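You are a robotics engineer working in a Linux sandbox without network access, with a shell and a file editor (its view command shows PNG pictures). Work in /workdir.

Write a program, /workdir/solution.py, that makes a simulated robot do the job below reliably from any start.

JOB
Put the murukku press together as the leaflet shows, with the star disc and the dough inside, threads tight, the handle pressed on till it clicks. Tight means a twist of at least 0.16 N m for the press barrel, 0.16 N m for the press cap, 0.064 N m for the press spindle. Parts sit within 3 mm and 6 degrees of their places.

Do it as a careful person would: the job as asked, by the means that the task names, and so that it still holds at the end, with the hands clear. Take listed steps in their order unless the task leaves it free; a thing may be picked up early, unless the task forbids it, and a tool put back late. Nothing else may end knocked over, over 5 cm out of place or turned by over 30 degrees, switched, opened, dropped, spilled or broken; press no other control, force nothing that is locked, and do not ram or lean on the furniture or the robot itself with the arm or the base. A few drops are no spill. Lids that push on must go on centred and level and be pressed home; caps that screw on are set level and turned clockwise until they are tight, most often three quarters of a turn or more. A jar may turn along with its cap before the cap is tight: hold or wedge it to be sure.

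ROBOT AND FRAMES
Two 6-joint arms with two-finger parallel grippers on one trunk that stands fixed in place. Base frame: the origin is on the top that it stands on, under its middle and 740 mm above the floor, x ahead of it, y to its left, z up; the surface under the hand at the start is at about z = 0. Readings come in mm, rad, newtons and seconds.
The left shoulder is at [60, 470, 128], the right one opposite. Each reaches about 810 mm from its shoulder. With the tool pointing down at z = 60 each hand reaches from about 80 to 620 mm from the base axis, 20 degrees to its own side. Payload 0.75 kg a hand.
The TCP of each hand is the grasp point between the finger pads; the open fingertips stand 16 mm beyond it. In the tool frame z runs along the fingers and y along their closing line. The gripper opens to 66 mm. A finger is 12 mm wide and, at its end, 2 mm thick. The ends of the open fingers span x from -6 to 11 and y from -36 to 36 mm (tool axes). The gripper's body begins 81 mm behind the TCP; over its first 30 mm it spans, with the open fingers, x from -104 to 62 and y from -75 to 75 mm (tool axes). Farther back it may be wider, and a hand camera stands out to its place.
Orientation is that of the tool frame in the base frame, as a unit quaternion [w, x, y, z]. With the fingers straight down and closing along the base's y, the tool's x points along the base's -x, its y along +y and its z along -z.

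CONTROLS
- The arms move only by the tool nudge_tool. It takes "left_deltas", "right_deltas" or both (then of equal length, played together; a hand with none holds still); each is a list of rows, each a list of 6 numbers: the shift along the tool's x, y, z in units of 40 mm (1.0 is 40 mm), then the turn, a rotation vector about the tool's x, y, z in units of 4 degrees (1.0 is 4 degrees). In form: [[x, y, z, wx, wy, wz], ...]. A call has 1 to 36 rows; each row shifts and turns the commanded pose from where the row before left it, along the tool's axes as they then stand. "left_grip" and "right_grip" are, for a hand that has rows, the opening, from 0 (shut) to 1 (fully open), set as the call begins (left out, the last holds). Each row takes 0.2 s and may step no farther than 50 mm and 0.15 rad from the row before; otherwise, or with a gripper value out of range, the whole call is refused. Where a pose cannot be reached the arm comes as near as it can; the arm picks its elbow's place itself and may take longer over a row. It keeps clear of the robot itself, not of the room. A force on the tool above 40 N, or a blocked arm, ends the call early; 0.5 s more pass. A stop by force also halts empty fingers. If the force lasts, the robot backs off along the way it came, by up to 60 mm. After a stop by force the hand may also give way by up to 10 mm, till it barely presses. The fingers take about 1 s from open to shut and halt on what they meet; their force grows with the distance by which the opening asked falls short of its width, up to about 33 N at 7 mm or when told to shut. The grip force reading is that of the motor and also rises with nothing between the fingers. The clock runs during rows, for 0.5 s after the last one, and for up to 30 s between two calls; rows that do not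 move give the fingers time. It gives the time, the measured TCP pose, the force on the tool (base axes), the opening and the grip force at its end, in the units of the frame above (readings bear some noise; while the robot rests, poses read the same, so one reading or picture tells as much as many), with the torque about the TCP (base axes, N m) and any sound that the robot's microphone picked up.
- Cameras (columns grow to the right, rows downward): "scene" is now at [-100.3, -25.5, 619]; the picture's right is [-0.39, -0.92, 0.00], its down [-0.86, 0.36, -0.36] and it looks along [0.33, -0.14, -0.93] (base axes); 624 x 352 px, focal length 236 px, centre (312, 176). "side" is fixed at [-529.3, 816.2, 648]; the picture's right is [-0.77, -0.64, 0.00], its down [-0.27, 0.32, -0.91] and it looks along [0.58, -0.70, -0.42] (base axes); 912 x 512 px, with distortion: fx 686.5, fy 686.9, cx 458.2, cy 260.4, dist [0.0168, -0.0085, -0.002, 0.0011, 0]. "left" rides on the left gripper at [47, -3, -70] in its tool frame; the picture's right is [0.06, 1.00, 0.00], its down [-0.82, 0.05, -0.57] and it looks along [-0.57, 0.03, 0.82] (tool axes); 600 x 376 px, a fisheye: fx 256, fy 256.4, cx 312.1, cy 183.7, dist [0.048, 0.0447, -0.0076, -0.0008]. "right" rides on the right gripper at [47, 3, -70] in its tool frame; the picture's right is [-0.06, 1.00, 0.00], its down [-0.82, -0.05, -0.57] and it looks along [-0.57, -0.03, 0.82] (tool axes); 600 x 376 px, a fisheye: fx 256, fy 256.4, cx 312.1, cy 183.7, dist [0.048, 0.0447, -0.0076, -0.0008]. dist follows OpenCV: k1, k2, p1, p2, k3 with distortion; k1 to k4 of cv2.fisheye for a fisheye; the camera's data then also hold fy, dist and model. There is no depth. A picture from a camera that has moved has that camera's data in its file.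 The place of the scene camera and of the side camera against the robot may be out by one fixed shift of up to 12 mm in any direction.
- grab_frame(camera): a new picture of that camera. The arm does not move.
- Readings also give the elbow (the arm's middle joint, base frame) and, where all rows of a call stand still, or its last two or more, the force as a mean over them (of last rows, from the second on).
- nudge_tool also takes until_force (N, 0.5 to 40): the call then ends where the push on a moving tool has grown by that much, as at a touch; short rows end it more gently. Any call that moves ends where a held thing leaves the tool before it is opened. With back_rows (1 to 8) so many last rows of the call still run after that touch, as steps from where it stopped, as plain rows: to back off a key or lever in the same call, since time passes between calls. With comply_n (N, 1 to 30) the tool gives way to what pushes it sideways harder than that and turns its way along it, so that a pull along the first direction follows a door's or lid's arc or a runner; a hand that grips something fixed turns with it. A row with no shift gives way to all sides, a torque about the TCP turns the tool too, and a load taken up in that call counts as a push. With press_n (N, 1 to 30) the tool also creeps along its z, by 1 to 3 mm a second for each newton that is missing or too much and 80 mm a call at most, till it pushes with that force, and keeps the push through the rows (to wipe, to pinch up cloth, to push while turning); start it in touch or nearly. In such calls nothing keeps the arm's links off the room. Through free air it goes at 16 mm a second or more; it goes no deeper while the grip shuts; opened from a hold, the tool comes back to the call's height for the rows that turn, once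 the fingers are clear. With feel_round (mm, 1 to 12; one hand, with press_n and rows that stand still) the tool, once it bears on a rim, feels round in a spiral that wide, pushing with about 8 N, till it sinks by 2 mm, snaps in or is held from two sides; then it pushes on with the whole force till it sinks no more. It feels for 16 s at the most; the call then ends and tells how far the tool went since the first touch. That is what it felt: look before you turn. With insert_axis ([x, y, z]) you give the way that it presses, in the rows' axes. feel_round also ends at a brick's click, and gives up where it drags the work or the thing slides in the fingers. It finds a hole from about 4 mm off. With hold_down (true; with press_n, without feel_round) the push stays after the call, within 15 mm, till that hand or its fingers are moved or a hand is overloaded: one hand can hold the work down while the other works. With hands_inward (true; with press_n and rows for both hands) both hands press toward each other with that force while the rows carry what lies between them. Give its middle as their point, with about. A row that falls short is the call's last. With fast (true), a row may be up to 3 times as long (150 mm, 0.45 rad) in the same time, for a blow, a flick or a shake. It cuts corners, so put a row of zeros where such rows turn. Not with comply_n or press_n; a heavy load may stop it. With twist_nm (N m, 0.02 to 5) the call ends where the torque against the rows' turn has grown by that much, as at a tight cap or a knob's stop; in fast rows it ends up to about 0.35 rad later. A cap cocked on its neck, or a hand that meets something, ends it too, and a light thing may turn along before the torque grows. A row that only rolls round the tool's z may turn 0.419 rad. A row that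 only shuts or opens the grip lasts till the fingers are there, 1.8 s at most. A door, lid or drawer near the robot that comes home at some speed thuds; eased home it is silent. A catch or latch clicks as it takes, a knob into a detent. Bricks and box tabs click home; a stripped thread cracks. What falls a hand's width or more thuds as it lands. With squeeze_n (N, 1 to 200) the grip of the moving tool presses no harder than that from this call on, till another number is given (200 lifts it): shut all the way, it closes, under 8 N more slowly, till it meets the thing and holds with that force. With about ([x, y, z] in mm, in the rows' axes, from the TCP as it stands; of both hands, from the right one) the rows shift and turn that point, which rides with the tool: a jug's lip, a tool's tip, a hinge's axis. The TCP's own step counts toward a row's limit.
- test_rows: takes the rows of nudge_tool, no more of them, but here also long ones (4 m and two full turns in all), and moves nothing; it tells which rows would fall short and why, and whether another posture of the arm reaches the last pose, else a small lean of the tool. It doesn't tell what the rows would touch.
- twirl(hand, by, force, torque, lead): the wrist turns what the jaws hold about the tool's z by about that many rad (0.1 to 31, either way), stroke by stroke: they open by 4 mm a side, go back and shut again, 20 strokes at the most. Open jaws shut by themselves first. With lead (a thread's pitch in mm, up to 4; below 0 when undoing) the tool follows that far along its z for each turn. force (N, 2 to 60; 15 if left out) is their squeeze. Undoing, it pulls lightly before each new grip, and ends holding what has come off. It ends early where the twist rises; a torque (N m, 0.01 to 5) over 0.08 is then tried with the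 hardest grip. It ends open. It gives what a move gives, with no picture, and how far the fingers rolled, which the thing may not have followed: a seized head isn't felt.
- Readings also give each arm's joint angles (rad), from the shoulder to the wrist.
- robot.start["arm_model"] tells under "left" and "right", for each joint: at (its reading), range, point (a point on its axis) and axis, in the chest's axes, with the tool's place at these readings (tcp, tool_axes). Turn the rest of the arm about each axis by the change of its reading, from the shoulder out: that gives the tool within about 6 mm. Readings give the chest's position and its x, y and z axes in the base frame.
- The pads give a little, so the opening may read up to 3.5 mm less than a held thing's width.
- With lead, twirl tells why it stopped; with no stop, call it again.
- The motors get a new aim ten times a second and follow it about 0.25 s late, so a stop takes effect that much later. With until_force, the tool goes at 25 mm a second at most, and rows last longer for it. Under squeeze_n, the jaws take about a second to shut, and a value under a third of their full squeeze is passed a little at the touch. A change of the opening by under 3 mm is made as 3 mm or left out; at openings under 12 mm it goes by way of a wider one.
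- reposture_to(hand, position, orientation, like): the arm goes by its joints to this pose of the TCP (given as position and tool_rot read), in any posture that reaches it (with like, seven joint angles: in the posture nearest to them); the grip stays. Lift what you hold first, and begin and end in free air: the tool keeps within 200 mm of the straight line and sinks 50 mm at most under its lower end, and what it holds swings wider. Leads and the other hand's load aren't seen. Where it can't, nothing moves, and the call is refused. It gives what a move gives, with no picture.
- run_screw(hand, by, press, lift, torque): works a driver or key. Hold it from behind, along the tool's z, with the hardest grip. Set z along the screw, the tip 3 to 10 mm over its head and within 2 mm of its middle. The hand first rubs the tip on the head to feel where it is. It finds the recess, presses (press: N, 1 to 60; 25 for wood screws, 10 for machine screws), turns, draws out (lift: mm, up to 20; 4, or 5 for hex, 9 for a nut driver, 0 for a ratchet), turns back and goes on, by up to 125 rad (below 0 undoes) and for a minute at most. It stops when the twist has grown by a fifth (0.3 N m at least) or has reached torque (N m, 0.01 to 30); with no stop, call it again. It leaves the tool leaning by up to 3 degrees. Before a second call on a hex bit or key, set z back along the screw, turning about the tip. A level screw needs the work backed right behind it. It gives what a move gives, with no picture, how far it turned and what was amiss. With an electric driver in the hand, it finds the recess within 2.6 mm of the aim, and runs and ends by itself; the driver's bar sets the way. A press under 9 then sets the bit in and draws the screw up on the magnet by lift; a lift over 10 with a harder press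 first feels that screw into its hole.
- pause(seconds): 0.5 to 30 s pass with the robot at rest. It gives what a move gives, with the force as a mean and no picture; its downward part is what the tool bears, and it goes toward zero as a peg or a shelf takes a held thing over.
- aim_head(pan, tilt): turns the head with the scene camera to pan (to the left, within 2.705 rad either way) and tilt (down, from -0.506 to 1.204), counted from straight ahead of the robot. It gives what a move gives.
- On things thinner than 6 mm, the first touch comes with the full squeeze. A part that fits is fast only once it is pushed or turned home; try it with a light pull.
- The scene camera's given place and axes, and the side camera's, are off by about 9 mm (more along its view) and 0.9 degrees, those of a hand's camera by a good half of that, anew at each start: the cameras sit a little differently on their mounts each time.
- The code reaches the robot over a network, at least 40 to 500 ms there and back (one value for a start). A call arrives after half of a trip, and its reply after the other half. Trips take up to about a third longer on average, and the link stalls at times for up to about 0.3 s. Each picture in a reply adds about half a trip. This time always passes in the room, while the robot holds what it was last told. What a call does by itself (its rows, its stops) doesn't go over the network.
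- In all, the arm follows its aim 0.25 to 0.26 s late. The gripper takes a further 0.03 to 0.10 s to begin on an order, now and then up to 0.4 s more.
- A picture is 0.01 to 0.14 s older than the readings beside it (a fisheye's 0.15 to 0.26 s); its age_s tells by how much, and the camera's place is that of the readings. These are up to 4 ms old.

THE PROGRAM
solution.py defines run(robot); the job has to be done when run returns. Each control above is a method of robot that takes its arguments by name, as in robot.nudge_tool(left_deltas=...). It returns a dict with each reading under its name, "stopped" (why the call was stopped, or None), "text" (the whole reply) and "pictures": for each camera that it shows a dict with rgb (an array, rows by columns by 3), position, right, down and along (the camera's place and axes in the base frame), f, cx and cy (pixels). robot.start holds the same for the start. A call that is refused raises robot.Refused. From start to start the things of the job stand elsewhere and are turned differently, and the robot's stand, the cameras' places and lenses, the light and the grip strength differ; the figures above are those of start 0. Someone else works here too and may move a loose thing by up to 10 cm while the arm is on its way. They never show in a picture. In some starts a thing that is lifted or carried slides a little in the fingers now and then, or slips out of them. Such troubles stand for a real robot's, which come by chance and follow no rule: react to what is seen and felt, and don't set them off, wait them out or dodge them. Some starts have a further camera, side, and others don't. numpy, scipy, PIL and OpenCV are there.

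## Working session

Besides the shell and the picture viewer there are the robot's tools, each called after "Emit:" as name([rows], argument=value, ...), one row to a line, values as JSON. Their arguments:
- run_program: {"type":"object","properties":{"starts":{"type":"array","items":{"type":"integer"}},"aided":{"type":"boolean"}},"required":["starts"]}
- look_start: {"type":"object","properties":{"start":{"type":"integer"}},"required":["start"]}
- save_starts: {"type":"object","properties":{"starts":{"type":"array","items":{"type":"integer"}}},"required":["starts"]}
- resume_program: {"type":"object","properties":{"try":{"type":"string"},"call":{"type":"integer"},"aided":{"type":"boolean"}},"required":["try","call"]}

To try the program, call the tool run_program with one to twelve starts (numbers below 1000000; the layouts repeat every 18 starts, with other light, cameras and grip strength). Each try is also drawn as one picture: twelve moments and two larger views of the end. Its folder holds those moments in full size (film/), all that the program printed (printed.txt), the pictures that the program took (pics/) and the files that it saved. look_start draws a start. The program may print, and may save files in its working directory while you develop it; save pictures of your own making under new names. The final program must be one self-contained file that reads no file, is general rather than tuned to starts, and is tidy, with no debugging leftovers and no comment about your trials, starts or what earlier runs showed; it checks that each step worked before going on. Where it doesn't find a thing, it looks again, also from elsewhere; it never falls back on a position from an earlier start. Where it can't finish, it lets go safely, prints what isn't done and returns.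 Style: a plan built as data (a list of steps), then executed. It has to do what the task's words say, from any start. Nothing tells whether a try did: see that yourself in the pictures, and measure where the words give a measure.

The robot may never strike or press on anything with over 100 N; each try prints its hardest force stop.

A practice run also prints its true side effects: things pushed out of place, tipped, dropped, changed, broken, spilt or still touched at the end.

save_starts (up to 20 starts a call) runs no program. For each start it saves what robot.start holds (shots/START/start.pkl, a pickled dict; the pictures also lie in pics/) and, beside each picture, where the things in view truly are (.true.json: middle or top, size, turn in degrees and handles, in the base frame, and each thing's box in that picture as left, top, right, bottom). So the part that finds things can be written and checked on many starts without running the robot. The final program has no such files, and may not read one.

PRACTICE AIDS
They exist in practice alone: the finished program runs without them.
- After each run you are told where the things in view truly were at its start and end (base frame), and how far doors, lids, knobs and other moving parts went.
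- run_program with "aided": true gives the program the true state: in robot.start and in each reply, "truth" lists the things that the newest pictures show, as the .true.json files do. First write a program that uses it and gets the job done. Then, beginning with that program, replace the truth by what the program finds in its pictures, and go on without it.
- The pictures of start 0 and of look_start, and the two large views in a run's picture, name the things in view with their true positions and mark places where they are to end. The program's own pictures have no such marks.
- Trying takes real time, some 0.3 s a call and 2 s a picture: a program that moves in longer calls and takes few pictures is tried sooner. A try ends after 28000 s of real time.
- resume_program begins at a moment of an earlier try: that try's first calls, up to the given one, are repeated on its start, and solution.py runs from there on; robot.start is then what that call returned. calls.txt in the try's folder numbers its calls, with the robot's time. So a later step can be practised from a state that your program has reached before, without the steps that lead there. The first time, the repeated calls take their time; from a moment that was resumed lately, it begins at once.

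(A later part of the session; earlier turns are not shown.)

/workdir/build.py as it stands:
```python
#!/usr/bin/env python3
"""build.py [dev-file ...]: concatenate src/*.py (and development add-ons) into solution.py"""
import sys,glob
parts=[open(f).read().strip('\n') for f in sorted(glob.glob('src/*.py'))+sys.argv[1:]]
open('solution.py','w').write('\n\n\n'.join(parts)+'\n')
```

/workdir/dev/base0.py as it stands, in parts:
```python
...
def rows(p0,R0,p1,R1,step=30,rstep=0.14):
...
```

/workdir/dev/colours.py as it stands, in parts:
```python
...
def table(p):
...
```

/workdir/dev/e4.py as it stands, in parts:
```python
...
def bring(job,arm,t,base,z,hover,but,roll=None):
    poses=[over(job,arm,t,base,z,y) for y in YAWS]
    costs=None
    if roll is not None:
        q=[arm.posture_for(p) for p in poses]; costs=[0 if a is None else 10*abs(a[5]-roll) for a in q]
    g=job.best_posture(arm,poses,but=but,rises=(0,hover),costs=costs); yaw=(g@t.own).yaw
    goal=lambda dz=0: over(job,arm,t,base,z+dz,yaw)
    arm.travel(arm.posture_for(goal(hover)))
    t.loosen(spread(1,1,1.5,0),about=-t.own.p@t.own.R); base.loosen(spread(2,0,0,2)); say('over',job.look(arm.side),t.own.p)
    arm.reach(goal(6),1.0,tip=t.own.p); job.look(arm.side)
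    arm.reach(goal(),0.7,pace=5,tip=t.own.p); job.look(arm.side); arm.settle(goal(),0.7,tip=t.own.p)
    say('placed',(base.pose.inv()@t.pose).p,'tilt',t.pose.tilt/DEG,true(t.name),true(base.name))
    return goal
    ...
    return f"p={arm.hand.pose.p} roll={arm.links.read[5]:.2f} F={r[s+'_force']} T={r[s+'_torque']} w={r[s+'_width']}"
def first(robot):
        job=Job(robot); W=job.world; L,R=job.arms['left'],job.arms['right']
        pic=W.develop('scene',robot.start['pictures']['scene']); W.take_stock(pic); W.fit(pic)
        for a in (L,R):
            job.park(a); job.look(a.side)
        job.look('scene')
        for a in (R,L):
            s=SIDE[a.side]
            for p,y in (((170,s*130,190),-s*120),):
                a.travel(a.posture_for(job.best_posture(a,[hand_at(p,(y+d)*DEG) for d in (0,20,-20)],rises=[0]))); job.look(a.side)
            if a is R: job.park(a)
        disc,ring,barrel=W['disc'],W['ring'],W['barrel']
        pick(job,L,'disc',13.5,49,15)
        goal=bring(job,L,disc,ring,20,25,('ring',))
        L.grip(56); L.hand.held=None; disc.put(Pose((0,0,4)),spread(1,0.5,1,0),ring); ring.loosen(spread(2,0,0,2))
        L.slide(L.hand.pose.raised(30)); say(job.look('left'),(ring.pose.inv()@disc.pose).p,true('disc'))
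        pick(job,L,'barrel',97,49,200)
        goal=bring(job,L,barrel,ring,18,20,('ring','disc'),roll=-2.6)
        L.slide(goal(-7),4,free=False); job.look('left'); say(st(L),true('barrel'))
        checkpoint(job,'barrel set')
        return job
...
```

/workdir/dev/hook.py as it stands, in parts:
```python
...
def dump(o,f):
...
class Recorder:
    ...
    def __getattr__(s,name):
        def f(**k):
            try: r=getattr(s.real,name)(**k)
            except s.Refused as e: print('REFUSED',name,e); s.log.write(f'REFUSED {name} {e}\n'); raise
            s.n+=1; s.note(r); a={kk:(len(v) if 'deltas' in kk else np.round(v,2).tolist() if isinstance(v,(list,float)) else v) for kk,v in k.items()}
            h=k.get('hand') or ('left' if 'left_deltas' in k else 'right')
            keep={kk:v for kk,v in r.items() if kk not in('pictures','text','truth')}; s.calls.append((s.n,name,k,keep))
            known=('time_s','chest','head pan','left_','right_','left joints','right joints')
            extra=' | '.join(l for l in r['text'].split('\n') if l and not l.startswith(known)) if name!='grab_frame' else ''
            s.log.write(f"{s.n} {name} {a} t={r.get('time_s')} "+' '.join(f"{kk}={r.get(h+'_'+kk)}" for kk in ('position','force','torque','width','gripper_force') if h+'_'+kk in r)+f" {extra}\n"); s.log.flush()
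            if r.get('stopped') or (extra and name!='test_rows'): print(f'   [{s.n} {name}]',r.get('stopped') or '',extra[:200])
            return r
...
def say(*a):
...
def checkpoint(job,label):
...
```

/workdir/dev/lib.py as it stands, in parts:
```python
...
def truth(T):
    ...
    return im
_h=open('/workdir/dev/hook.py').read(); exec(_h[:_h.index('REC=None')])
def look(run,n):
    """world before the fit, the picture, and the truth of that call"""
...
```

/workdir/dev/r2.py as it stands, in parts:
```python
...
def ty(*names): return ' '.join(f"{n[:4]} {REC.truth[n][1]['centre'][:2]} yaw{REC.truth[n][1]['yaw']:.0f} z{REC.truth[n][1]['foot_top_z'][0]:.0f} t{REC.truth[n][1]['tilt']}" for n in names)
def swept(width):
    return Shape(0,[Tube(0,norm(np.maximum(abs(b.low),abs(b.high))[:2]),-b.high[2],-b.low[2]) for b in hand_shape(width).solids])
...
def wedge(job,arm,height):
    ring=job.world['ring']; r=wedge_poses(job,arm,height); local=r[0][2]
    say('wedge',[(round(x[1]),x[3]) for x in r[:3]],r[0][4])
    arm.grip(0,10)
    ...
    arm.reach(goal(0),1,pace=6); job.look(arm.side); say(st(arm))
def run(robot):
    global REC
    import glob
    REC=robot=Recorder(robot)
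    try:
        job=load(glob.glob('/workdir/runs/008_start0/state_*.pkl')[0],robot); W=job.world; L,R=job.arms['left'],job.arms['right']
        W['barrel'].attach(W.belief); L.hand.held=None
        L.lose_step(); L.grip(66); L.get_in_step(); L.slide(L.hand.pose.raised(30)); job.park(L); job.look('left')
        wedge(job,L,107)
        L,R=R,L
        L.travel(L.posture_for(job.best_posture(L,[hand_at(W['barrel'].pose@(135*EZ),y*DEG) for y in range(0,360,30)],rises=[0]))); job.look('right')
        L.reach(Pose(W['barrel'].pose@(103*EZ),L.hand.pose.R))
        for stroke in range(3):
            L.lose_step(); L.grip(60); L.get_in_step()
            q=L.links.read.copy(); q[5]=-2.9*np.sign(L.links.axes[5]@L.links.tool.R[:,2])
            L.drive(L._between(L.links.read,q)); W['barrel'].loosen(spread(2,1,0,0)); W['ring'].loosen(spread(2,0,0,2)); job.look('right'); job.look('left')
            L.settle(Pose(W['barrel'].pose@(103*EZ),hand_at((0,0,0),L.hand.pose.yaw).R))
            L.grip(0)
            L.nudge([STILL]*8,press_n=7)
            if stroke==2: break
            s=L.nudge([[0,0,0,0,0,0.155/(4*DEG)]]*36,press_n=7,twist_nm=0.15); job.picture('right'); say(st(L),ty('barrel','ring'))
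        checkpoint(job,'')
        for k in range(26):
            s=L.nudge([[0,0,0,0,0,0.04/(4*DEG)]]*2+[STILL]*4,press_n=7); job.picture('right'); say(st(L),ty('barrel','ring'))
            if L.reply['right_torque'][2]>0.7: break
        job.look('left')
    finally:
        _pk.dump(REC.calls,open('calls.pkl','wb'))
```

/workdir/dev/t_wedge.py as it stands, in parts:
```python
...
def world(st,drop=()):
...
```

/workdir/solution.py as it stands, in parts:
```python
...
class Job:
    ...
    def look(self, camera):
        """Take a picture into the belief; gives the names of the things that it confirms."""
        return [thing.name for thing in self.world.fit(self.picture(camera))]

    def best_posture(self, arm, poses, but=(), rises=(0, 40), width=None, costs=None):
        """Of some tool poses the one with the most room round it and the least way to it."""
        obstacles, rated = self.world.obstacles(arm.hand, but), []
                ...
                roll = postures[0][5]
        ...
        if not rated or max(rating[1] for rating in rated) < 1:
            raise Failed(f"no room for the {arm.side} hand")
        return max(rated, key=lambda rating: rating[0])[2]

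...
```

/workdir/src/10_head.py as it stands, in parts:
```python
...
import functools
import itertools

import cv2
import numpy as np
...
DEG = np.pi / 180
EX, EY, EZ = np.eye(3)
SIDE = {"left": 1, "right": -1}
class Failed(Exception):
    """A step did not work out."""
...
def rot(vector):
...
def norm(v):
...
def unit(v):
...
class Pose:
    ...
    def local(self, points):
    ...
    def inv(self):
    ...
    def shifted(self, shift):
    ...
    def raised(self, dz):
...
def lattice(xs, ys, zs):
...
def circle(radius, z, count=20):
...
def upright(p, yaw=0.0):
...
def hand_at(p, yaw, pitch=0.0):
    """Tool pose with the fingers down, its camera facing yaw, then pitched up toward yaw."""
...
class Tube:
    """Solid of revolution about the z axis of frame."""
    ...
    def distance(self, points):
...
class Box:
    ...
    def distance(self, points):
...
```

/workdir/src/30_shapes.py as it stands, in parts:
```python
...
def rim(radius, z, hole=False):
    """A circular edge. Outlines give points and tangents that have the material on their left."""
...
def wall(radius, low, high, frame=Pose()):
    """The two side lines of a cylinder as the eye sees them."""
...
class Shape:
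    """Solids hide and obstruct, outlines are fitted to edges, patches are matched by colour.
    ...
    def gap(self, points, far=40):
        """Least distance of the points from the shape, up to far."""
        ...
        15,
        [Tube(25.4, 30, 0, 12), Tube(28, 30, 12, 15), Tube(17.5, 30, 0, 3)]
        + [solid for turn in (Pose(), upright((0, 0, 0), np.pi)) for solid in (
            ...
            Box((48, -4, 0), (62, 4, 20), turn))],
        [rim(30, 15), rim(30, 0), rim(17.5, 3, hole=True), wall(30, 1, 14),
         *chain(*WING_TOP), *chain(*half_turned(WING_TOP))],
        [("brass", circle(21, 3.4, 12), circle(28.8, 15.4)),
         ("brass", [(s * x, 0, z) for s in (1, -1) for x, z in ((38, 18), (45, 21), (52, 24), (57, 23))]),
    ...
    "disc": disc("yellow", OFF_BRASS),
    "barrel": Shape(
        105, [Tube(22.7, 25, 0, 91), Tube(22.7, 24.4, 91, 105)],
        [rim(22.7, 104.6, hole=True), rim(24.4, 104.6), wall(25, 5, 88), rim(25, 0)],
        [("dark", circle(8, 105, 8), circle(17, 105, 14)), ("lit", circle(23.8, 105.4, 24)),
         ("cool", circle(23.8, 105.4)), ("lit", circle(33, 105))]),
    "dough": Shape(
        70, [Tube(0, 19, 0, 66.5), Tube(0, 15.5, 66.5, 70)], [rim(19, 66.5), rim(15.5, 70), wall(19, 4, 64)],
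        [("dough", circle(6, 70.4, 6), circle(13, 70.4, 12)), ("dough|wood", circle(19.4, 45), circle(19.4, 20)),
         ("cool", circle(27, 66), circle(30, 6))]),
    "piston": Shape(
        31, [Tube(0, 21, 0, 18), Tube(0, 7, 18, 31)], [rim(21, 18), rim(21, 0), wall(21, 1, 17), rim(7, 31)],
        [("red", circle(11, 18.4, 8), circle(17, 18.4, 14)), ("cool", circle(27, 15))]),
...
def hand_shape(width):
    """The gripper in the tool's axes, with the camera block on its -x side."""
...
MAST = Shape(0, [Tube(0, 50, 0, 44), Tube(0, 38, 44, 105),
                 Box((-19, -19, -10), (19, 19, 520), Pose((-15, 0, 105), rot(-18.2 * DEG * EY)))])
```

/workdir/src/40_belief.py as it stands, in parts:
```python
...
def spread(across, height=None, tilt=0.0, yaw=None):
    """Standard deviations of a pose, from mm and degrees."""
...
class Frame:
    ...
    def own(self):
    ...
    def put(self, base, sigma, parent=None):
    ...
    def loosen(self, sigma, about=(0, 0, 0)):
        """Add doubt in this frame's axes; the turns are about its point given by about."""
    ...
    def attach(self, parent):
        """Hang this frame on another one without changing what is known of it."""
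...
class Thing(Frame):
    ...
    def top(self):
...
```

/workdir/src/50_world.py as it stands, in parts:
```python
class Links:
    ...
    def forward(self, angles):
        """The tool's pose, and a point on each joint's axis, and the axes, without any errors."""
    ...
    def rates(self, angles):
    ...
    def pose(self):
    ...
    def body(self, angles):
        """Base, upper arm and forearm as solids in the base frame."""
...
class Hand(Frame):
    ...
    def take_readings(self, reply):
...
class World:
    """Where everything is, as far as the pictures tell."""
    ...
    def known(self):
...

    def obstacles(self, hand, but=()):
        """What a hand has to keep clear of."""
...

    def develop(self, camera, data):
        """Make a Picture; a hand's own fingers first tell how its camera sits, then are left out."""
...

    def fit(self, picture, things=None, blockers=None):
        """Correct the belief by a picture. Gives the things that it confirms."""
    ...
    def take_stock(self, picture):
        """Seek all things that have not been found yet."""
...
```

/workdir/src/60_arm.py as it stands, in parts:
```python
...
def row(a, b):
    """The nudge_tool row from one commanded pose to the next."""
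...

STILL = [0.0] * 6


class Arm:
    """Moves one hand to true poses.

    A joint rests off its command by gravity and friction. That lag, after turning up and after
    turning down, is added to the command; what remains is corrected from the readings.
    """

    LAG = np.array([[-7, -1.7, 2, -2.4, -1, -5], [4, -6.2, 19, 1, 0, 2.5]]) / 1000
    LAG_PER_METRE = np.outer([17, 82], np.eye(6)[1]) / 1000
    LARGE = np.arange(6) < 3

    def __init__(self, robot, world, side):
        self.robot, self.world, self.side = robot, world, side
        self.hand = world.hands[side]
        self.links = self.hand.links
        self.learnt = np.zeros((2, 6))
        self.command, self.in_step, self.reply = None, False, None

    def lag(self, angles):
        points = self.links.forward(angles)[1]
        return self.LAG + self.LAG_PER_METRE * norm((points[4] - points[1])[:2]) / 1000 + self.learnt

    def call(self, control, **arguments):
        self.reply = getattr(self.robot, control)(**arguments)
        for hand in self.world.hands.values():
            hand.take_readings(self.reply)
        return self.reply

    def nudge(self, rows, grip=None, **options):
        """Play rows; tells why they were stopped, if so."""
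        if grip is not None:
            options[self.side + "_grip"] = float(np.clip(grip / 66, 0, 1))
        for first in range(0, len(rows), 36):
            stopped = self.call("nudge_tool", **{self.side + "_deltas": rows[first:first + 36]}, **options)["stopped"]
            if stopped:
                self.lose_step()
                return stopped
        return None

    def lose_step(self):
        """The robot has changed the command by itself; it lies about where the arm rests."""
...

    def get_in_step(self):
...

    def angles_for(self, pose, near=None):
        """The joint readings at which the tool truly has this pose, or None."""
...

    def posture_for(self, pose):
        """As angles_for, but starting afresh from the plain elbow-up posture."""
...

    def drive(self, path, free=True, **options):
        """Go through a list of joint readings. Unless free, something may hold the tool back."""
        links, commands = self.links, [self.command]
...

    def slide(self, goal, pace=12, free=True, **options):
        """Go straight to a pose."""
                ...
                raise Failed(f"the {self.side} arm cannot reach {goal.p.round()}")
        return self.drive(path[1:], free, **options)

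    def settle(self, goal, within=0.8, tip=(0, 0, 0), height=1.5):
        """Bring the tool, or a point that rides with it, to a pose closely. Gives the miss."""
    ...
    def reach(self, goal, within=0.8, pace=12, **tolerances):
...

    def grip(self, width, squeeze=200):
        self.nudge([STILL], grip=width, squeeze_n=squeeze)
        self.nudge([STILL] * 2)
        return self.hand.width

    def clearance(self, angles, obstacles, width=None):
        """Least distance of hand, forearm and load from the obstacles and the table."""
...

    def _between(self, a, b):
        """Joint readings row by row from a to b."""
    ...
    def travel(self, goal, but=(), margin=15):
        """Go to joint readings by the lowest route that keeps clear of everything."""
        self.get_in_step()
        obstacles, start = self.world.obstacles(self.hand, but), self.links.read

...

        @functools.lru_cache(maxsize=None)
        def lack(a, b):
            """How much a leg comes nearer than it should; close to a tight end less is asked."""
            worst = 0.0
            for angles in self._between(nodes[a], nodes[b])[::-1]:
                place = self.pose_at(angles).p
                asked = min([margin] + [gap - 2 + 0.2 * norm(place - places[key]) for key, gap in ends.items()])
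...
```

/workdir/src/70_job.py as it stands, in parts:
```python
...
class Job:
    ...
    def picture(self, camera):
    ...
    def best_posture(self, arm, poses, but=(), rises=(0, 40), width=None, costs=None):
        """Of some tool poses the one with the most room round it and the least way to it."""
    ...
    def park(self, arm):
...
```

```bash
cd /workdir && python3 - <<'EOF'
s=open('src/60_arm.py').read()
a=s.index('class Arm:'); b=s.index('    def angles_for')
s=s[:a]+'''class Arm:
    """Moves one hand to true poses.

    A joint rests off its command by gravity and friction. That lag, after turning up and after
    turning down, is added to the command; what remains is corrected from the readings.
    """

    LAG = np.array([[-7, -1.7, 2, -2.4, -1, -5], [4, -6.2, 19, 1, 0, 2.5]]) / 1000
    LAG_PER_METRE = np.outer([17, 82], np.eye(6)[1]) / 1000
    STIFFNESS = np.array([43, 265, 227, 10, 37, 10]) * 1000
    LARGE = np.arange(6) < 3

    def __init__(self, robot, world, side):
        self.robot, self.world, self.side = robot, world, side
        self.hand = world.hands[side]
        self.links = self.hand.links
        self.clockwise = np.sign(self.links.axes[5] @ self.links.tool.R[:, 2])
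        self.learnt, self.reply = np.zeros((2, 6)), robot.start
        self.lose_step()

    def lag(self, angles):
        points = self.links.forward(angles)[1]
        return self.LAG + self.LAG_PER_METRE * norm((points[4] - points[1])[:2]) / 1000 + self.learnt

    def lose_step(self):
        """The command has been set to the measured pose; the next free move shows it exactly."""
        self.command = self.links.read - np.clip(0, *self.lag(self.links.read))
        self.unsure = self.LARGE.copy()

    def send(self, commands, **options):
        """Play joint commands as rows; tells why they were stopped, if so."""
        poses = [self.links.forward(command)[0] for command in [self.command, *commands]]
        rows, self.command = [row(a, b) for a, b in zip(poses, poses[1:])], commands[-1]
        for first in range(0, len(rows), 36):
            self.reply = self.robot.nudge_tool(**{self.side + "_deltas": rows[first:first + 36]}, **options)
            for hand in self.world.hands.values():
                hand.take_readings(self.reply)
            if self.reply["stopped"]:
                self.lose_step()
                return self.reply["stopped"]
        return None

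'''+s[b:]
a=s.index('    def drive'); b=s.index('    def slide')
s=s[:a]+'''    def drive(self, path, free=True):
        """Go through a list of joint readings. Unless free, something may hold the tool back."""
        links, commands = self.links, [self.command]
        start = turned_at = links.read
        way = np.zeros(6)
        for angles in path:
            turning = abs(angles - turned_at) > 0.0008
            way[turning] = np.sign(angles - turned_at)[turning]
            turned_at = np.where(turning, angles, turned_at)
            up, down = self.lag(angles)
            commands.append(np.where(way > 0, angles - up, np.where(way < 0, angles - down, commands[-1])))
        if free:
            # Left at the verge of sliding, the large joints would creep on.
            commands += [commands[-1]] * 2 + [np.where(self.LARGE, angles - (up + down) / 2, commands[-1])]
        stopped = self.send(commands[1:])
        if free and not stopped:
            miss, slid = links.read - path[-1], abs(links.read - start) > 0.004
            astray = slid & self.unsure | (abs(miss) > 0.025)
            self.command, self.unsure = self.command + miss * astray, self.unsure & ~slid
            for sign, learnt in zip((1, -1), self.learnt):
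                change = np.where(slid, 0.6 * miss, -0.003 * sign * (sign * miss < -0.002))
                learnt += np.clip(change, -0.006, 0.006) * (way == sign) * ~astray * [1, 1, 1, 0.3, 0.3, 0.5]
            self.learnt = np.clip(self.learnt, -0.025, 0.025)
        return stopped

    def press(self, force, rows=3):
        """Bear down where the tool is, with no push to any side."""
        angles = self.links.read
        up, down = self.lag(angles)
        lag = np.where(np.eye(6)[1] * force > 0, up, (up + down) / 2)
        goal = angles - lag - force * self.links.rates(angles)[1][2] / self.STIFFNESS
        return self.send(np.linspace(self.command, goal, rows + 1)[1:])

    def turn(self, angle, pace, sink=0.0, **options):
        """Roll the tool clockwise and lower it by sink on the way."""
        change = np.zeros(6)
        change[1], change[5] = -sink / self.links.rates(self.links.read)[1][2, 1], self.clockwise * angle
        count = int(np.ceil(abs(angle) / pace))
        return self.send(np.linspace(self.command, self.command + change, count + 1)[1:], **options)

'''+s[b:]
s=s.replace("free=True, **options):\n        \"\"\"Go straight","free=True):\n        \"\"\"Go straight").replace("return self.drive(path[1:], free, **options)","return self.drive(path[1:], free)")
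a=s.index('    def grip'); b=s.index('    def clearance')
s=s[:a]+'''    def grip(self, width, squeeze=200):
        self.send([self.command], **{self.side + "_grip": min(width / 66, 1.0), "squeeze_n": squeeze})
        self.send([self.command] * 2)
        return self.hand.width

'''+s[b:]
s=s.replace("        self.get_in_step()\n","").replace("STILL = [0.0] * 6\n\n\n","")
open('src/60_arm.py','w').write(s)

s=open('src/30_shapes.py').read()
a=s.index('    "barrel": Shape('); b=s.index('    "piston": Shape(')
s=s[:a]+'''    "barrel": Shape(
        105, [Tube(23.3, 25, 0, 91), Tube(23.3, 24.7, 91, 105)],
        [rim(23.3, 105, hole=True), rim(24.7, 105), wall(25, 10, 88), rim(25, 0)],
        [("dark", circle(8, 105, 8), circle(17, 105, 14)), ("lit", circle(24, 105.4, 24)),
         ("cool", circle(24, 105.4)), ("lit", circle(33, 105))]),
    "dough": Shape(
        70, [Tube(0, 19, 3.5, 66.5), Tube(0, 15.5, 0, 70)],
        [rim(19, 66.5), rim(15.5, 70), rim(19, 3.5), wall(19, 5, 64)],
        [("dough", circle(6, 70.4, 6), circle(13, 70.4, 12)), ("dough|wood", circle(19.4, 45), circle(19.4, 20)),
         ("cool", circle(27, 66), circle(30, 6))]),
'''+s[b:]
s=s.replace("Tube(17.5, 30, 0, 3)]","Tube(17.5, 30, 0, 4)]").replace("rim(17.5, 3, hole=True)","rim(17.5, 4, hole=True)").replace('circle(21, 3.4, 12), circle(28.8, 15.4)','circle(21, 4.4, 12), circle(28.8, 15.4), circle(30.4, 8)')
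s=s.replace("\n\n\n\n\n@functools","\n\n\n@functools")
open('src/30_shapes.py','w').write(s)
EOF
cat > dev/r3.py <<'EOF'
def st(arm):
    r=arm.reply; s=arm.side
    return f"p={arm.hand.pose.p} roll={arm.links.read[5]:.2f} F={r[s+'_force']} Tz={r[s+'_torque'][2]}"
def ty(*names): return ' '.join(f"{n[:4]} {REC.truth[n][1]['centre'][:2]} yaw{REC.truth[n][1]['yaw']:.0f} z{REC.truth[n][1]['foot_top_z'][0]:.0f} t{REC.truth[n][1]['tilt']}" for n in names)
EOF
python3 - <<'EOF'
s=open('/workdir/dev/r2.py').read(); e=open('/workdir/dev/e4.py').read()
t=open('/workdir/dev/r3.py').read()+s[s.index('def swept'):s.index('def run(')]+e[:e.index('def st(')]+e[e.index('def first('):e.index('def run(')].replace(",roll=-2.6","").replace("L.slide(goal(-7),4,free=False);","L.slide(goal(-7),4,free=False); L.press(4);").replace("t.loosen(spread(1,1,1.5,0)","t.loosen(spread(4,4,2,0)")
t=t.replace("t.loosen(spread(1,1,1.5,0)","t.loosen(spread(4,4,2,0)").replace("say('wedge',[(round(x[1]),x[3]) for x in r[:3]],r[0][4])","")
t+='''
def run(robot):
    global REC
    REC=robot=Recorder(robot)
    try:
        job=first(robot); W=job.world; L,R=job.arms['left'],job.arms['right']; ring,barrel=W['ring'],W['barrel']
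        L.press(0); L.grip(62); L.hand.held=None; barrel.put(Pose((0,0,11)),spread(0.3,0.3,0.3,0),ring); W['disc'].visible=False; ring.loosen(spread(2,0,0,2))
        L.slide(L.hand.pose.raised(30)); job.look('left'); job.park(L)
        wedge(job,L,107)
        R.travel(R.posture_for(job.best_posture(R,[hand_at(barrel.pose@(135*EZ),y*DEG) for y in range(0,360,30)],rises=[0]))); job.look('right')
        R.reach(Pose(barrel.pose@(103*EZ),R.hand.pose.R))
        for stroke in range(3):
            R.press(0); R.grip(60)
            q=R.links.read.copy(); q[5]=-2.9*R.clockwise
            R.drive(R._between(R.links.read,q)); barrel.loosen(spread(0,1,0,0)); ring.loosen(spread(2,0,0,2)); job.look('left'); job.look('right')
            R.settle(hand_at(barrel.pose@(103*EZ),R.hand.pose.yaw))
            R.grip(0); R.press(7); job.picture('right'); say('gripped',st(R),ty('barrel','ring'))
            if stroke==2: break
            s=R.turn(5.6,0.16,1.8,twist_nm=0.15); job.picture('right'); say(st(R),ty('barrel','ring'))
        checkpoint(job,'')
        for k in range(30):
            R.turn(0.08,0.04); R.send([R.command]*4); job.picture('right'); say(st(R),ty('barrel','ring'))
            if R.reply['right_torque'][2]>0.6: break
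        job.look('left')
    finally:
        _pk.dump(REC.calls,open('calls.pkl','wb'))
'''
open('/workdir/dev/r3.py','w').write(t)
EOF
./build.py dev/hook.py dev/r3.py
```

```text
(no output)
```

Emit:
run_program(starts=[0], aided=true)

```text
start 0: the program ran to its end; ended at 355 s after 226 calls; force stops 0; side effects: mp barrel is still touched; mp ring is still touched; picture: runs/014_start0/film.png
truly, at the start (base frame, mm): press foot ring middle [119.0, -76.0, 12.0], turned -119.0 degrees; star disc middle [66.0, 207.0, 28.0], turned -91.0 degrees; roll of dough middle [239.0, 274.0, 40.0], turned -86.0 degrees; press piston middle [68.0, -217.0, 16.0], turned -105.0 degrees; press barrel middle [179.0, 141.0, 53.0], turned -104.0 degrees; press cap middle [6.0, -296.0, 13.0], turned -81.0 degrees; press spindle middle [261.0, -247.0, 63.0], turned -103.0 degrees; press handle middle [235.0, -359.0, 28.0], turned -103.0 degrees; murukku press leaflet middle [423.0, 54.0, 133.0], turned -90.0 degrees; steel saucer middle [239.0, 274.0, 6.0], turned -86.0 degrees; spindle holder middle [244.0, -320.0, 19.0], turned -103.0 degrees; fine-hole disc middle [68.0, 290.0, 28.0], turned -91.0 degrees; ribbon disc middle [65.0, 124.0, 28.0], turned -91.0 degrees; disc holder middle [66.0, 207.0, 13.0], turned -91.0 degrees
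truly, at the end (base frame, mm): press foot ring middle [114.0, -70.0, 12.0], turned -132.0 degrees; star disc middle [114.0, -70.0, 6.0], turned -106.0 degrees; roll of dough middle [239.0, 274.0, 40.0], turned -86.0 degrees; press piston middle [68.0, -217.0, 16.0], turned -105.0 degrees; press barrel middle [115.0, -70.0, 60.0], turned -134.0 degrees; press cap middle [6.0, -296.0, 13.0], turned -81.0 degrees; press spindle middle [261.0, -247.0, 63.0], turned -103.0 degrees; press handle middle [235.0, -359.0, 28.0], turned -103.0 degrees; ribbon disc middle [65.0, 124.0, 28.0], turned -91.0 degrees; disc holder middle [66.0, 207.0, 13.0], turned -91.0 degrees; murukku press leaflet middle [423.0, 54.0, 133.0], turned -90.0 degrees; spindle holder middle [244.0, -320.0, 19.0], turned -103.0 degrees; steel saucer middle [239.0, 274.0, 6.0], turned -86.0 degrees; fine-hole disc middle [68.0, 290.0, 28.0], turned -91.0 degrees
F=[-0.4, -2.4, 15.2] Tz=0.07 barr [118.0, -75.0] yaw-59 z8 t0 ring [118.0, -76.0] yaw-121 z0 t0
@174 p=[119.5 -74.5 108.8] roll=-2.49 F=[-0.6, -3.0, 10.6] Tz=0.07 barr [118.0, -75.0] yaw-63 z8 t0 ring [118.0, -76.0] yaw-121 z0 t0
@177 p=[119.5 -74.5 108.8] roll=-2.41 F=[0.3, -1.7, 10.9] Tz=0.07 barr [118.0, -75.0] yaw-68 z8 t0 ring [118.0, -75.0] yaw-121 z0 t0
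@180 p=[119.6 -74.6 108.8] roll=-2.33 F=[-0.1, -1.8, 10.3] Tz=0.1 barr [118.0, -75.0] yaw-72 z7 t0 ring [118.0, -75.0] yaw-121 z0 t0
@183 p=[119.7 -74.7 108.7] roll=-2.25 F=[-0.2, -3.9, 11.6] Tz=0.07 barr [118.0, -75.0] yaw-77 z7 t0 ring [118.0, -75.0] yaw-121 z0 t0
@186 p=[119.6 -74.6 108.6] roll=-2.17 F=[-0.9, -2.7, 14.2] Tz=0.08 barr [118.0, -75.0] yaw-81 z7 t0 ring [118.0, -75.0] yaw-121 z0 t0
@189 p=[119.7 -74.7 108.5] roll=-2.09 F=[0.7, -1.3, 13.2] Tz=0.05 barr [118.0, -75.0] yaw-86 z7 t0 ring [118.0, -75.0] yaw-121 z0 t0
@192 p=[119.6 -74.8 108.5] roll=-2.01 F=[0.0, -3.0, 12.3] Tz=0.08 barr [118.0, -75.0] yaw-90 z7 t0 ring [118.0, -75.0] yaw-121 z0 t0
@195 p=[119.7 -74.9 108.5] roll=-1.93 F=[0.3, -3.1, 14.2] Tz=0.09 barr [118.0, -75.0] yaw-95 z7 t0 ring [118.0, -75.0] yaw-121 z0 t0
@198 p=[119.7 -74.9 108.4] roll=-1.85 F=[-0.6, -2.4, 11.5] Tz=0.13 barr [118.0, -75.0] yaw-99 z7 t0 ring [118.0, -75.0] yaw-121 z0 t0
@201 p=[119.8 -74.5 108.2] roll=-1.77 F=[-0.3, -2.1, 11.5] Tz=0.15 barr [118.0, -75.0] yaw-104 z7 t0 ring [118.0, -75.0] yaw-122 z0 t0
@204 p=[119.7 -74.7 108.1] roll=-1.69 F=[-0.4, -3.2, 12.2] Tz=0.22 barr [118.0, -75.0] yaw-108 z7 t0 ring [118.0, -75.0] yaw-122 z0 t0
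@207 p=[119.7 -74.7 108.2] roll=-1.62 F=[0.1, -2.7, 10.2] Tz=0.24 barr [118.0, -75.0] yaw-112 z7 t0 ring [118.0, -75.0] yaw-123 z0 t0
@210 p=[119.1 -74.3 107.8] roll=-1.53 F=[0.4, -0.4, 9.9] Tz=0.19 barr [117.0, -74.0] yaw-116 z7 t0 ring [117.0, -74.0] yaw-124 z0 t0
@213 p=[118.9 -74.1 107.6] roll=-1.46 F=[-0.6, 0.8, 9.0] Tz=0.33 barr [117.0, -74.0] yaw-120 z7 t0 ring [117.0, -74.0] yaw-125 z0 t0
@216 p=[118.7 -74.1 107.5] roll=-1.38 F=[0.0, -1.2, 10.0] Tz=0.34 barr [117.0, -74.0] yaw-124 z7 t0 ring [117.0, -74.0] yaw-126 z0 t0
@219 p=[118.6 -74.  107.4] roll=-1.30 F=[-1.3, -0.7, 10.3] Tz=0.4 barr [117.0, -74.0] yaw-128 z7 t0 ring [117.0, -74.0] yaw-126 z0 t0
@222 p=[117.6 -72.2 106.9] roll=-1.22 F=[1.1, 1.1, 8.0] Tz=0.45 barr [116.0, -72.0] yaw-131 z7 t0 ring [116.0, -72.0] yaw-129 z0 t0
@225 p=[116.6 -71.3 106.6] roll=-1.15 F=[-0.2, 5.0, 7.8] Tz=0.63 barr [115.0, -70.0] yaw-134 z7 t0 ring [114.0, -70.0] yaw-132 z0 t0
```

```bash
cd /workdir && head -26 $(ls -d runs/*/ | tail -1)printed.txt | cut -c1-200
```

```text
@12 disc hover ['disc', 'ring', 'disc holder', 'piston', 'spindle holder', 'saucer', 'cap']
@19 before grip: thing in hand [-0.1 -0.6 12.6] disc@19[66.0, 207.0, 28.0] yaw-91.0 tilt0 z[26.0, 29.0]
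@21 width 48.2 12.4
@23 held True [-0.2  0.1 12.8] tilt 0.37178688357170664 disc@23[66.0, 207.0, 42.0] yaw-91.0 tilt0 z[40.0, 43.0]
@25 over ['disc', 'piston', 'ring', 'handle', 'spindle holder'] [-0.1 -0.1 12.6]
@31 placed [ 0.7  0.1 19.2] tilt 0.21358495502129618 disc@31[119.0, -75.0, 21.0] yaw-91.0 tilt0 z[19.0, 22.0] ring@31[119.0, -76.0, 12.0] yaw-119.0 tilt0 z[0.0, 24.0]
@35 ['disc', 'ring', 'piston', 'handle', 'spindle holder', 'cap'] [ 0.8 -0.3  4. ] disc@35[120.0, -76.0, 6.0] yaw-91.0 tilt0 z[4.0, 7.0]
@39 barrel hover ['barrel', 'spindle holder', 'spindle', 'handle', 'disc holder', 'ring']
@43 before grip: thing in hand [-0.2 -0.2 97.5] barrel@43[179.0, 141.0, 53.0] yaw-104.0 tilt0 z[0.0, 105.0]
@45 width 49.0 32.9
@47 held True [ 1.1  0.  97.7] tilt 0.41160223385328776 barrel@47[181.0, 138.0, 69.0] yaw-104.0 tilt0 z[16.0, 121.0]
@49 over ['barrel', 'piston', 'handle', 'ring', 'spindle holder', 'cap'] [ 1.7 -0.3 96. ]
@66 placed [ 0.4 -0.4 15.8] tilt 0.07425710533132307 barrel@66[119.0, -77.0, 68.0] yaw-119.0 tilt0 z[15.0, 121.0] ring@66[119.0, -76.0, 12.0] yaw-119.0 tilt0 z[0.0, 24.0]
@69 p=[120.  -76.3 108.1] roll=-0.08 F=[0.6, 5.6, 3.5] Tz=0.03 barrel@69[119.0, -78.0, 64.0] yaw-120.0 tilt0 z[11.0, 116.0]
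@69 CHECKPOINT barrel set /workdir/runs/014_start0
@95 p=[164.6 -32.6  18.4] roll=-0.38 F=[1.3, -2.4, -0.6] Tz=0.06
@120 gripped p=[119.1 -78.2 113.6] roll=-2.90 F=[-1.3, -2.3, 10.0] Tz=-0.02 barr [119.0, -78.0] yaw-120 z11 t0 ring [119.0, -78.0] yaw-118 z0 t0
@122 p=[119.2 -77.4 110.6] roll=2.69 F=[-0.7, -2.8, 10.3] Tz=0.06 barr [119.0, -78.0] yaw-82 z9 t0 ring [119.0, -78.0] yaw-119 z0 t0
@139 gripped p=[119.  -77.8 111.9] roll=-2.89 F=[-0.9, -4.7, 10.8] Tz=-0.05 barr [119.0, -77.0] yaw-82 z9 t0 ring [119.0, -77.0] yaw-119 z0 t0
@141 p=[118.9 -76.8 108. ] roll=2.70 F=[-1.4, -2.7, 10.9] Tz=0.1 barr [118.0, -77.0] yaw-43 z8 t0 ring [118.0, -77.0] yaw-120 z0 t0
@159 gripped p=[119.2 -75.  110.2] roll=-2.88 F=[-0.9, -2.9, 12.8] Tz=-0.04 barr [118.0, -76.0] yaw-43 z8 t0 ring [118.0, -76.0] yaw-120 z0 t0
@159 CHECKPOINT  /workdir/runs/014_start0
@162 p=[119.2 -75.  110.1] roll=-2.81 F=[-0.6, -5.4, 13.2] Tz=0.07 barr [118.0, -76.0] yaw-47 z8 t0 ring [118.0, -76.0] yaw-120 z0 t0
@165 p=[119.4 -74.8 109.2] roll=-2.73 F=[-0.4, -3.4, 10.8] Tz=0.07 barr [118.0, -76.0] yaw-49 z8 t0 ring [118.0, -76.0] yaw-120 z0 t0
@168 p=[119.4 -74.7 109. ] roll=-2.64 F=[-2.1, -3.3, 11.8] Tz=0.05 barr [118.0, -76.0] yaw-54 z8 t0 ring [118.0, -76.0] yaw-121 z0 t0
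@171 p=[119.5 -74.4 108.9] roll=-2.57 F=[-0.4, -2.4, 15.2] Tz=0.07 barr [118.0, -75.0] yaw-59 z8 t0 ring [118.0, -76.0] yaw-121 z0 t0
```

```bash
cd /workdir && cat > src/70_job.py <<'EOF'
# ---------------------------------------------------------------------------------------------
# Skills
# ---------------------------------------------------------------------------------------------

class Part(typing.NamedTuple):
    """How a part is handled. Heights in the press are those of its underside over the table."""

    side: str           # the hand that fetches it
    grasp: float        # height of the TCP over its underside
    width: float
    squeeze: float
    lift: float         # straight up, to get it off where it stands
    support: str        # what it goes into or onto
    entry: float        # height at which it meets the support
    rest: float         # height at which it is let go, or begins to turn
    home: float         # height at the end
    twist: float = 0.0  # N m that its thread is tightened with


PARTS = {
    "ring": Part("right", 19, 60, 200, 15, "", 0, 0, 0),
    "disc": Part("left", 10, 49, 15, 18, "ring", 23, 23, 4),
    "barrel": Part("left", 95, 50, 200, 15, "ring", 15, 11, 7, 0.25),
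    "dough": Part("left", 72, 38, 4, 20, "barrel", 112, 59, 7),
    "piston": Part("right", 36, 14, 25, 15, "barrel", 112, 81, 77),
    "cap": Part("right", 18, 57, 200, 15, "barrel", 112, 100, 100, 0.25),
    "spindle": Part("right", 86, 22, 200, 40, "cap", 126, 108, 108, 0.11),
    "handle": Part("right", 24, 17, 200, 28, "spindle", 209, 200, 197),
}
YAWS = np.arange(-180, 180, 15) * DEG
WOUND = 2.9


class Job:
    def __init__(self, robot):
        self.robot, self.world = robot, World(robot.start)
        self.arms = {side: Arm(robot, self.world, side) for side in SIDE}
        self.wedged = False

    # Looking

    def picture(self, camera):
        return self.world.develop(camera, self.robot.grab_frame(camera=camera)["pictures"][camera])

    def look(self, camera):
        """Take a picture into the belief; gives the names of the things that it confirms."""
        return [thing.name for thing in self.world.fit(self.picture(camera))]

    def survey(self):
        picture = self.world.develop("scene", self.robot.start["pictures"]["scene"])
        self.world.take_stock(picture)
        self.world.fit(picture)
        for arm in self.arms.values():
            self.park(arm)
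            self.look(arm.side)
        self.look("scene")
        for side in ("right", "left"):
            arm, sign = self.arms[side], SIDE[side]
            poses = [hand_at((170, sign * 130, 190), -sign * yaw * DEG) for yaw in (100, 120, 140)]
            arm.travel(arm.posture_for(self.best_posture(arm, poses, rises=[0])))
            self.look(side)
            if side == "right":
                self.park(arm)

    # Getting about

    def best_posture(self, arm, poses, but=(), rises=(0, 40), width=None, roll=0.0):
        """Of some tool poses the one with the most room round it and the least way to it."""
        obstacles, rated = self.world.obstacles(arm.hand, but), []
        for pose in poses:
            postures = [arm.posture_for(pose.raised(rise)) for rise in rises]
            if all(angles is not None for angles in postures):
                room = min(arm.clearance(angles, obstacles, width) for angles in postures)
                cost = 2 * abs(postures[0][5] - roll) + abs(postures[0][5] - arm.links.read[5]) * (roll == 0)
                rated.append((min(room, 25) - cost, room, pose))
        if not rated or max(rating[1] for rating in rated) < 1:
            raise Failed(f"no room for the {arm.side} hand")
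        return max(rated, key=lambda rating: rating[0])[2]

    def park(self, arm):
        sign = SIDE[arm.side]
        poses = [hand_at((x, sign * y, 230), -sign * yaw * DEG) for x, y in ((150, 270), (200, 330)) for yaw in (70, 100)]
        arm.travel(arm.posture_for(self.best_posture(arm, poses, rises=[0])))

    # Fetching and placing

    def fetch(self, name):
        part, thing = PARTS[name], self.world[name]
        arm, opening = self.arms[part.side], min(part.width + 26, 66)
        yaws = thing.pose.yaw + np.array([0, np.pi]) if thing.shape.period else YAWS
        pose = self.best_posture(arm, [hand_at(thing.pose @ (part.grasp * EZ), yaw) for yaw in yaws],
                                 (name, "disc holder", "spindle holder", "saucer"), (0, 45), opening)
        turn = pose.yaw - thing.pose.yaw

        def goal(rise):
            yaw = thing.pose.yaw + turn if thing.shape.period else pose.yaw
            return hand_at(thing.pose @ ((part.grasp + rise) * EZ), yaw)

        arm.grip(opening)
        arm.travel(arm.posture_for(goal(45)))
        thing.loosen(spread(4, 0, 0, 3 * bool(thing.shape.period)))
        self.look(arm.side)
        arm.reach(goal(22), 1.5, height=3)
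        thing.loosen(spread(1, 0))
        self.look(arm.side)
        arm.reach(goal(0), pace=8)
        thing.loosen(spread(1, 0))
        self.look(arm.side)
        arm.settle(goal(0))
        if abs(arm.grip(0, part.squeeze) - part.width + 1) > 4:
            raise Failed(f"the fingers missed the {name}")
        thing.attach(arm.hand)
        arm.hand.held, thing.as_found = thing, False
        thing.loosen(spread(1, 0.5, 0.7, 0))
        arm.slide(arm.hand.pose.raised(part.lift), 8)
        self.look(arm.side)

    def bring(self, name):
        """Hold the part just over its place. Gives the tool's pose for any height of the part."""
        world, part, thing = self.world, PARTS[name], self.world[name]
        arm, support, ring = self.arms[part.side], world[part.support], world["ring"]

        def over(height, yaw):
            return upright((*support.top[:2], ring.pose.p[2] + height), yaw) @ thing.own.inv()

        yaws = ring.pose.yaw + np.array([0, np.pi]) if thing.shape.period else YAWS
        roll = -WOUND * arm.clockwise if name == "spindle" else 0.0
        pose = self.best_posture(arm, [over(part.entry, yaw) for yaw in yaws], PARTS, (0, 22), roll=roll)
        yaw = (pose @ thing.own).yaw
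        arm.travel(arm.posture_for(over(part.entry + 22, yaw) @ Pose((-25, 0, 0))))
        thing.loosen(spread(4, 4, 2, 0), about=thing.own.inv().p)
        ring.loosen(spread(2, 0, 0, 2))
        self.look(arm.side)
        arm.reach(over(part.entry + 12, yaw), 1.2, tip=thing.own.p, height=2.5)
        self.look(arm.side)
        arm.reach(over(part.entry + 3, yaw), pace=5, tip=thing.own.p)
        self.look(arm.side)
        arm.settle(over(part.entry + 3, yaw), tip=thing.own.p)
        return lambda height: over(height, yaw)

    def let_go(self, name, height, play):
        """Open the fingers; the part is then expected in the press at the given height."""
        part, thing, ring = PARTS[name], self.world[name], self.world["ring"]
        arm = self.arms[part.side]
        arm.grip(part.width + 8)
        arm.hand.held = None
        thing.put(upright(height * EZ, thing.pose.yaw - ring.pose.yaw), spread(play, 1, play, 0), ring)
        ring.loosen(spread(2, 0, 0, 2))

    def put_in(self, name):
        part, thing = PARTS[name], self.world[name]
        arm = self.arms[part.side]
        self.fetch(name)
        goal = self.bring(name)
        arm.slide(goal(part.rest), 6, free=False)
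        arm.press(0)
        self.look(arm.side)
        self.let_go(name, part.home, 1.5)
        arm.slide(arm.hand.pose.raised(part.entry - part.rest + 25))
        arm.slide(arm.hand.pose @ Pose((-35, 0, 0)))
        self.look(arm.side)
        thing.visible = False

    def set_on(self, name):
        part, thing = PARTS[name], self.world[name]
        arm = self.arms[part.side]
        self.fetch(name)
        goal = self.bring(name)
        arm.slide(goal(part.rest), 4, free=False)
        arm.press(4)
        arm.press(4)
        self.look(arm.side)

    # Screwing

    def wedge_pose(self, ring_pose):
        """Where, against the ring, the shut left fingers keep a wing from turning clockwise."""
        arm, rated = self.arms["left"], []
        obstacles = self.world.standing(self.world.press()) + [(SWEEP, ring_pose.raised(107))]
        for pose in WEDGES:
            angles = arm.posture_for(ring_pose @ pose)
            if angles is not None and arm.posture_for(withdrawn(ring_pose @ pose, 40)) is not None:
                points = ring_pose @ pose @ hand_shape(0).surface
                room = min(shape.gap(at.local(points)) for shape, at in obstacles)
                if room > 4:
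                    rated.append((room - 20 * max(0.6 - angles[4], 0), pose))
        return max(rated, key=lambda rating: rating[0])[1] if rated else None

    def wedge(self):
        arm, ring = self.arms["left"], self.world["ring"]
        pose = self.wedge_pose(ring.pose)
        if pose is None:
            raise Failed("no room to hold the ring's wing")
        arm.grip(0, 10)
        arm.travel(arm.posture_for(withdrawn(ring.pose @ pose, 40)))
        self.look("left")
        arm.reach(withdrawn(ring.pose @ pose, 15), 1.5, height=2)
        self.look("left")
        arm.reach(ring.pose @ pose, 1.2, pace=6)
        self.wedged = True

    def unwedge(self):
        arm = self.arms["left"]
        arm.slide(withdrawn(arm.hand.pose.shifted(-3 * unit(np.cross(arm.hand.pose.p - self.world["ring"].pose.p, -EZ)) * -1), 40))
        self.wedged = False


def withdrawn(pose, distance):
    return (pose @ Pose((0, 0, -distance))).raised(0.3 * distance)


def wedges():
    """Tool poses in the ring's axes, with the fingers 1.5 mm before a wing and the cameras aside."""
    fingers, face = Shape(0, hand_shape(0).solids[:6]), lattice(np.linspace(36, 62, 8), [-4], [2, 8, 14, 20])
    for yaw, lean, roll in itertools.product((135, 150, 165, 180, 195), (44, 48), (-90, 90)):
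        R = hand_at((0, 0, 0), yaw * DEG, lean * DEG).R @ rot(roll * DEG * EZ)
        pose = Pose((50, -4, 8) - R @ (3, 0, 16), R)
        while fingers.distance(pose.local(face)).min() < 1.5:
            pose = pose.shifted(-0.5 * EY)
        yield pose
        yield upright((0, 0, 0), np.pi) @ pose


WEDGES = list(wedges())
SWEEP = Shape(0, [Tube(0, norm(np.maximum(abs(box.low), abs(box.high))[:2]), -box.high[2], -box.low[2])
                  for box in hand_shape(62).solids])
EOF
python3 - <<'EOF'
s=open('/workdir/src/10_head.py').read().replace("import itertools\n","import itertools\nimport typing\n"); open('/workdir/src/10_head.py','w').write(s)
s=open('/workdir/src/50_world.py').read()
a=s.index('    def obstacles'); b=s.index('    def develop')
s=s[:a]+'''    def press(self):
        """The names of the parts that have been put together so far."""
        return ["ring"] + [thing.name for thing in self.known() if thing.parent is self["ring"]]

    def standing(self, but=()):
        held = [hand.held for hand in self.hands.values()]
        return [(MAST, Pose())] + [(thing.shape, thing.pose) for thing in self.known()
                                   if thing not in held and thing.name not in but]

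    def obstacles(self, hand, but=()):
        """What a hand has to keep clear of."""
        other = self.hands["left" if hand.side == "right" else "right"]
        return self.standing(but) + [
            (hand_shape(round(other.width)), other.pose),
            (other.links.body(other.links.read + other.links.offsets), Pose()),
            (Shape(0, hand.links.body(hand.links.read).solids[:2]), Pose())]

'''+s[b:]
open('/workdir/src/50_world.py','w').write(s)
s=open('/workdir/src/70_job.py').read()
s=s.replace('''        arm.slide(withdrawn(arm.hand.pose.shifted(-3 * unit(np.cross(arm.hand.pose.p - self.world["ring"].pose.p, -EZ)) * -1), 40))
''','''        pose = arm.hand.pose
        arm.slide(withdrawn(pose, 40).shifted(8 * unit(np.cross(pose.p - self.world["ring"].pose.p, EZ))))
''')
s=s.replace('''        self.wedged = False


def withdrawn''','''        self.wedged = False

    def wind_back(self, name):
        """Take a new, centred grip on a part in the press, with the wrist rolled back."""
        world, part, thing, arm = self.world, PARTS[name], self.world[name], self.arms["right"]
        angles = np.r_[arm.links.read[:5], -WOUND * arm.clockwise]
        arm.drive(arm.between(arm.links.read, angles))
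        thing.loosen(spread(0.2, 1))
        world["ring"].loosen(spread(2, 0, 0, 2))
        self.look("left")
        self.look("right")
        arm.settle(hand_at(thing.pose @ (max(part.grasp, thing.shape.height - 2 if name == "barrel" else 0) * EZ), arm.hand.pose.yaw))
        arm.grip(0)

    def screw(self, name):
        part, thing, arm = PARTS[name], self.world[name], self.arms["right"]
        turned = 0.0
        for _ in range(8):
            if arm.hand.held is None:
                self.wind_back(name)
            arm.press(4)
            start = arm.links.read[5]
            room = WOUND - start * arm.clockwise - 0.7
            stopped = arm.turn(room, 0.15, room / np.pi, twist_nm=part.twist / 2)
            if stopped:
                arm.press(6)
                stopped = arm.turn(0.7, 0.035, twist_nm=part.twist)
            angle = (arm.links.read[5] - start) * arm.clockwise
            turned += angle
            arm.press(0)
            height = thing.pose.p[2] - self.world["ring"].pose.p[2]
            self.let_go(name, height - (0 if arm.hand.held else angle / np.pi), 0.3, arm)
            if stopped:
                return turned


def withdrawn''')
s=s.replace("def let_go(self, name, height, play):","def let_go(self, name, height, play, arm=None):").replace('''        arm = self.arms[part.side]
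        arm.grip(part.width + 8)''','''        arm = arm or self.arms[part.side]
        arm.grip(part.width + 8)''')
open('/workdir/src/70_job.py','w').write(s)
s=open('/workdir/src/60_arm.py').read().replace('_between','between'); open('/workdir/src/60_arm.py','w').write(s)
s=open('/workdir/dev/hook.py').read()
s=s.replace("extra[:200]","extra[:160]").replace("print(f'   [{s.n} {name}]',r.get('stopped') or '',extra[:160])","print(f'   [{s.n}]',extra[:160] or r.get('stopped'))")
s+='''
def st(arm):
    r=arm.reply; s=arm.side
    return f"p={arm.hand.pose.p} roll={arm.links.read[5]:.2f} F={r[s+'_force']} Tz={r[s+'_torque'][2]} w={arm.hand.width}"
def ty(*names): return ' '.join(f"{n[:4]}@{REC.truth[n][0]} {[int(v) for v in REC.truth[n][1]['centre'][:2]]} yaw{REC.truth[n][1]['yaw']:.0f} z{REC.truth[n][1]['foot_top_z'][0]:.0f} t{REC.truth[n][1]['tilt']}" for n in names if n in REC.truth)
def _traced(name):
    f=getattr(Job,name)
    def g(self,*a,**k):
        r=f(self,*a,**k); n=a[0] if a and isinstance(a[0],str) else None; W=self.world
        e=f"est{(W['ring'].pose.inv()@W[n].pose).p} t{W[n].pose.tilt/DEG:.1f} own{W[n].own.p}" if n else ''
        say(name,n or '',r if isinstance(r,float) else '',e,'|',ty(*dict.fromkeys([n or 'ring','ring']))); return r
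    setattr(Job,name,g)
for _n in ('fetch','bring','put_in','set_on','wedge','wind_back','screw'):
    if hasattr(Job,_n): _traced(_n)
'''
open('/workdir/dev/hook.py','w').write(s)
EOF
cat > dev/e5.py <<'EOF'
def run(robot):
    global REC
    REC=robot=Recorder(robot)
    try:
        job=Job(robot); W=job.world; L,R=job.arms['left'],job.arms['right']
        job.survey(); job.put_in('disc'); job.set_on('barrel')
        L.press(0); job.let_go('barrel',11,0.3); L.slide(L.hand.pose.raised(35)); job.park(L); job.wedge()
        R.travel(R.posture_for(job.best_posture(R,[hand_at(W['barrel'].pose@(140*EZ),y) for y in YAWS],rises=[0],roll=-2.5*R.clockwise))); job.look('right')
        R.reach(Pose(W['barrel'].pose@(103*EZ),R.hand.pose.R),1.5)
        job.screw('barrel'); R.slide(R.hand.pose.raised(35)); job.look('right'); job.park(R); job.unwedge()
        checkpoint(job,'barrel tight')
        job.put_in('dough'); job.park(L); job.put_in('piston')
        checkpoint(job,'piston in')
        job.wedge(); job.set_on('cap'); say(st(R))
        checkpoint(job,'cap set')
    finally:
        _pk.dump(REC.calls,open('calls.pkl','wb'))
EOF
./build.py dev/hook.py dev/e5.py
```

```text
(no output)
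```

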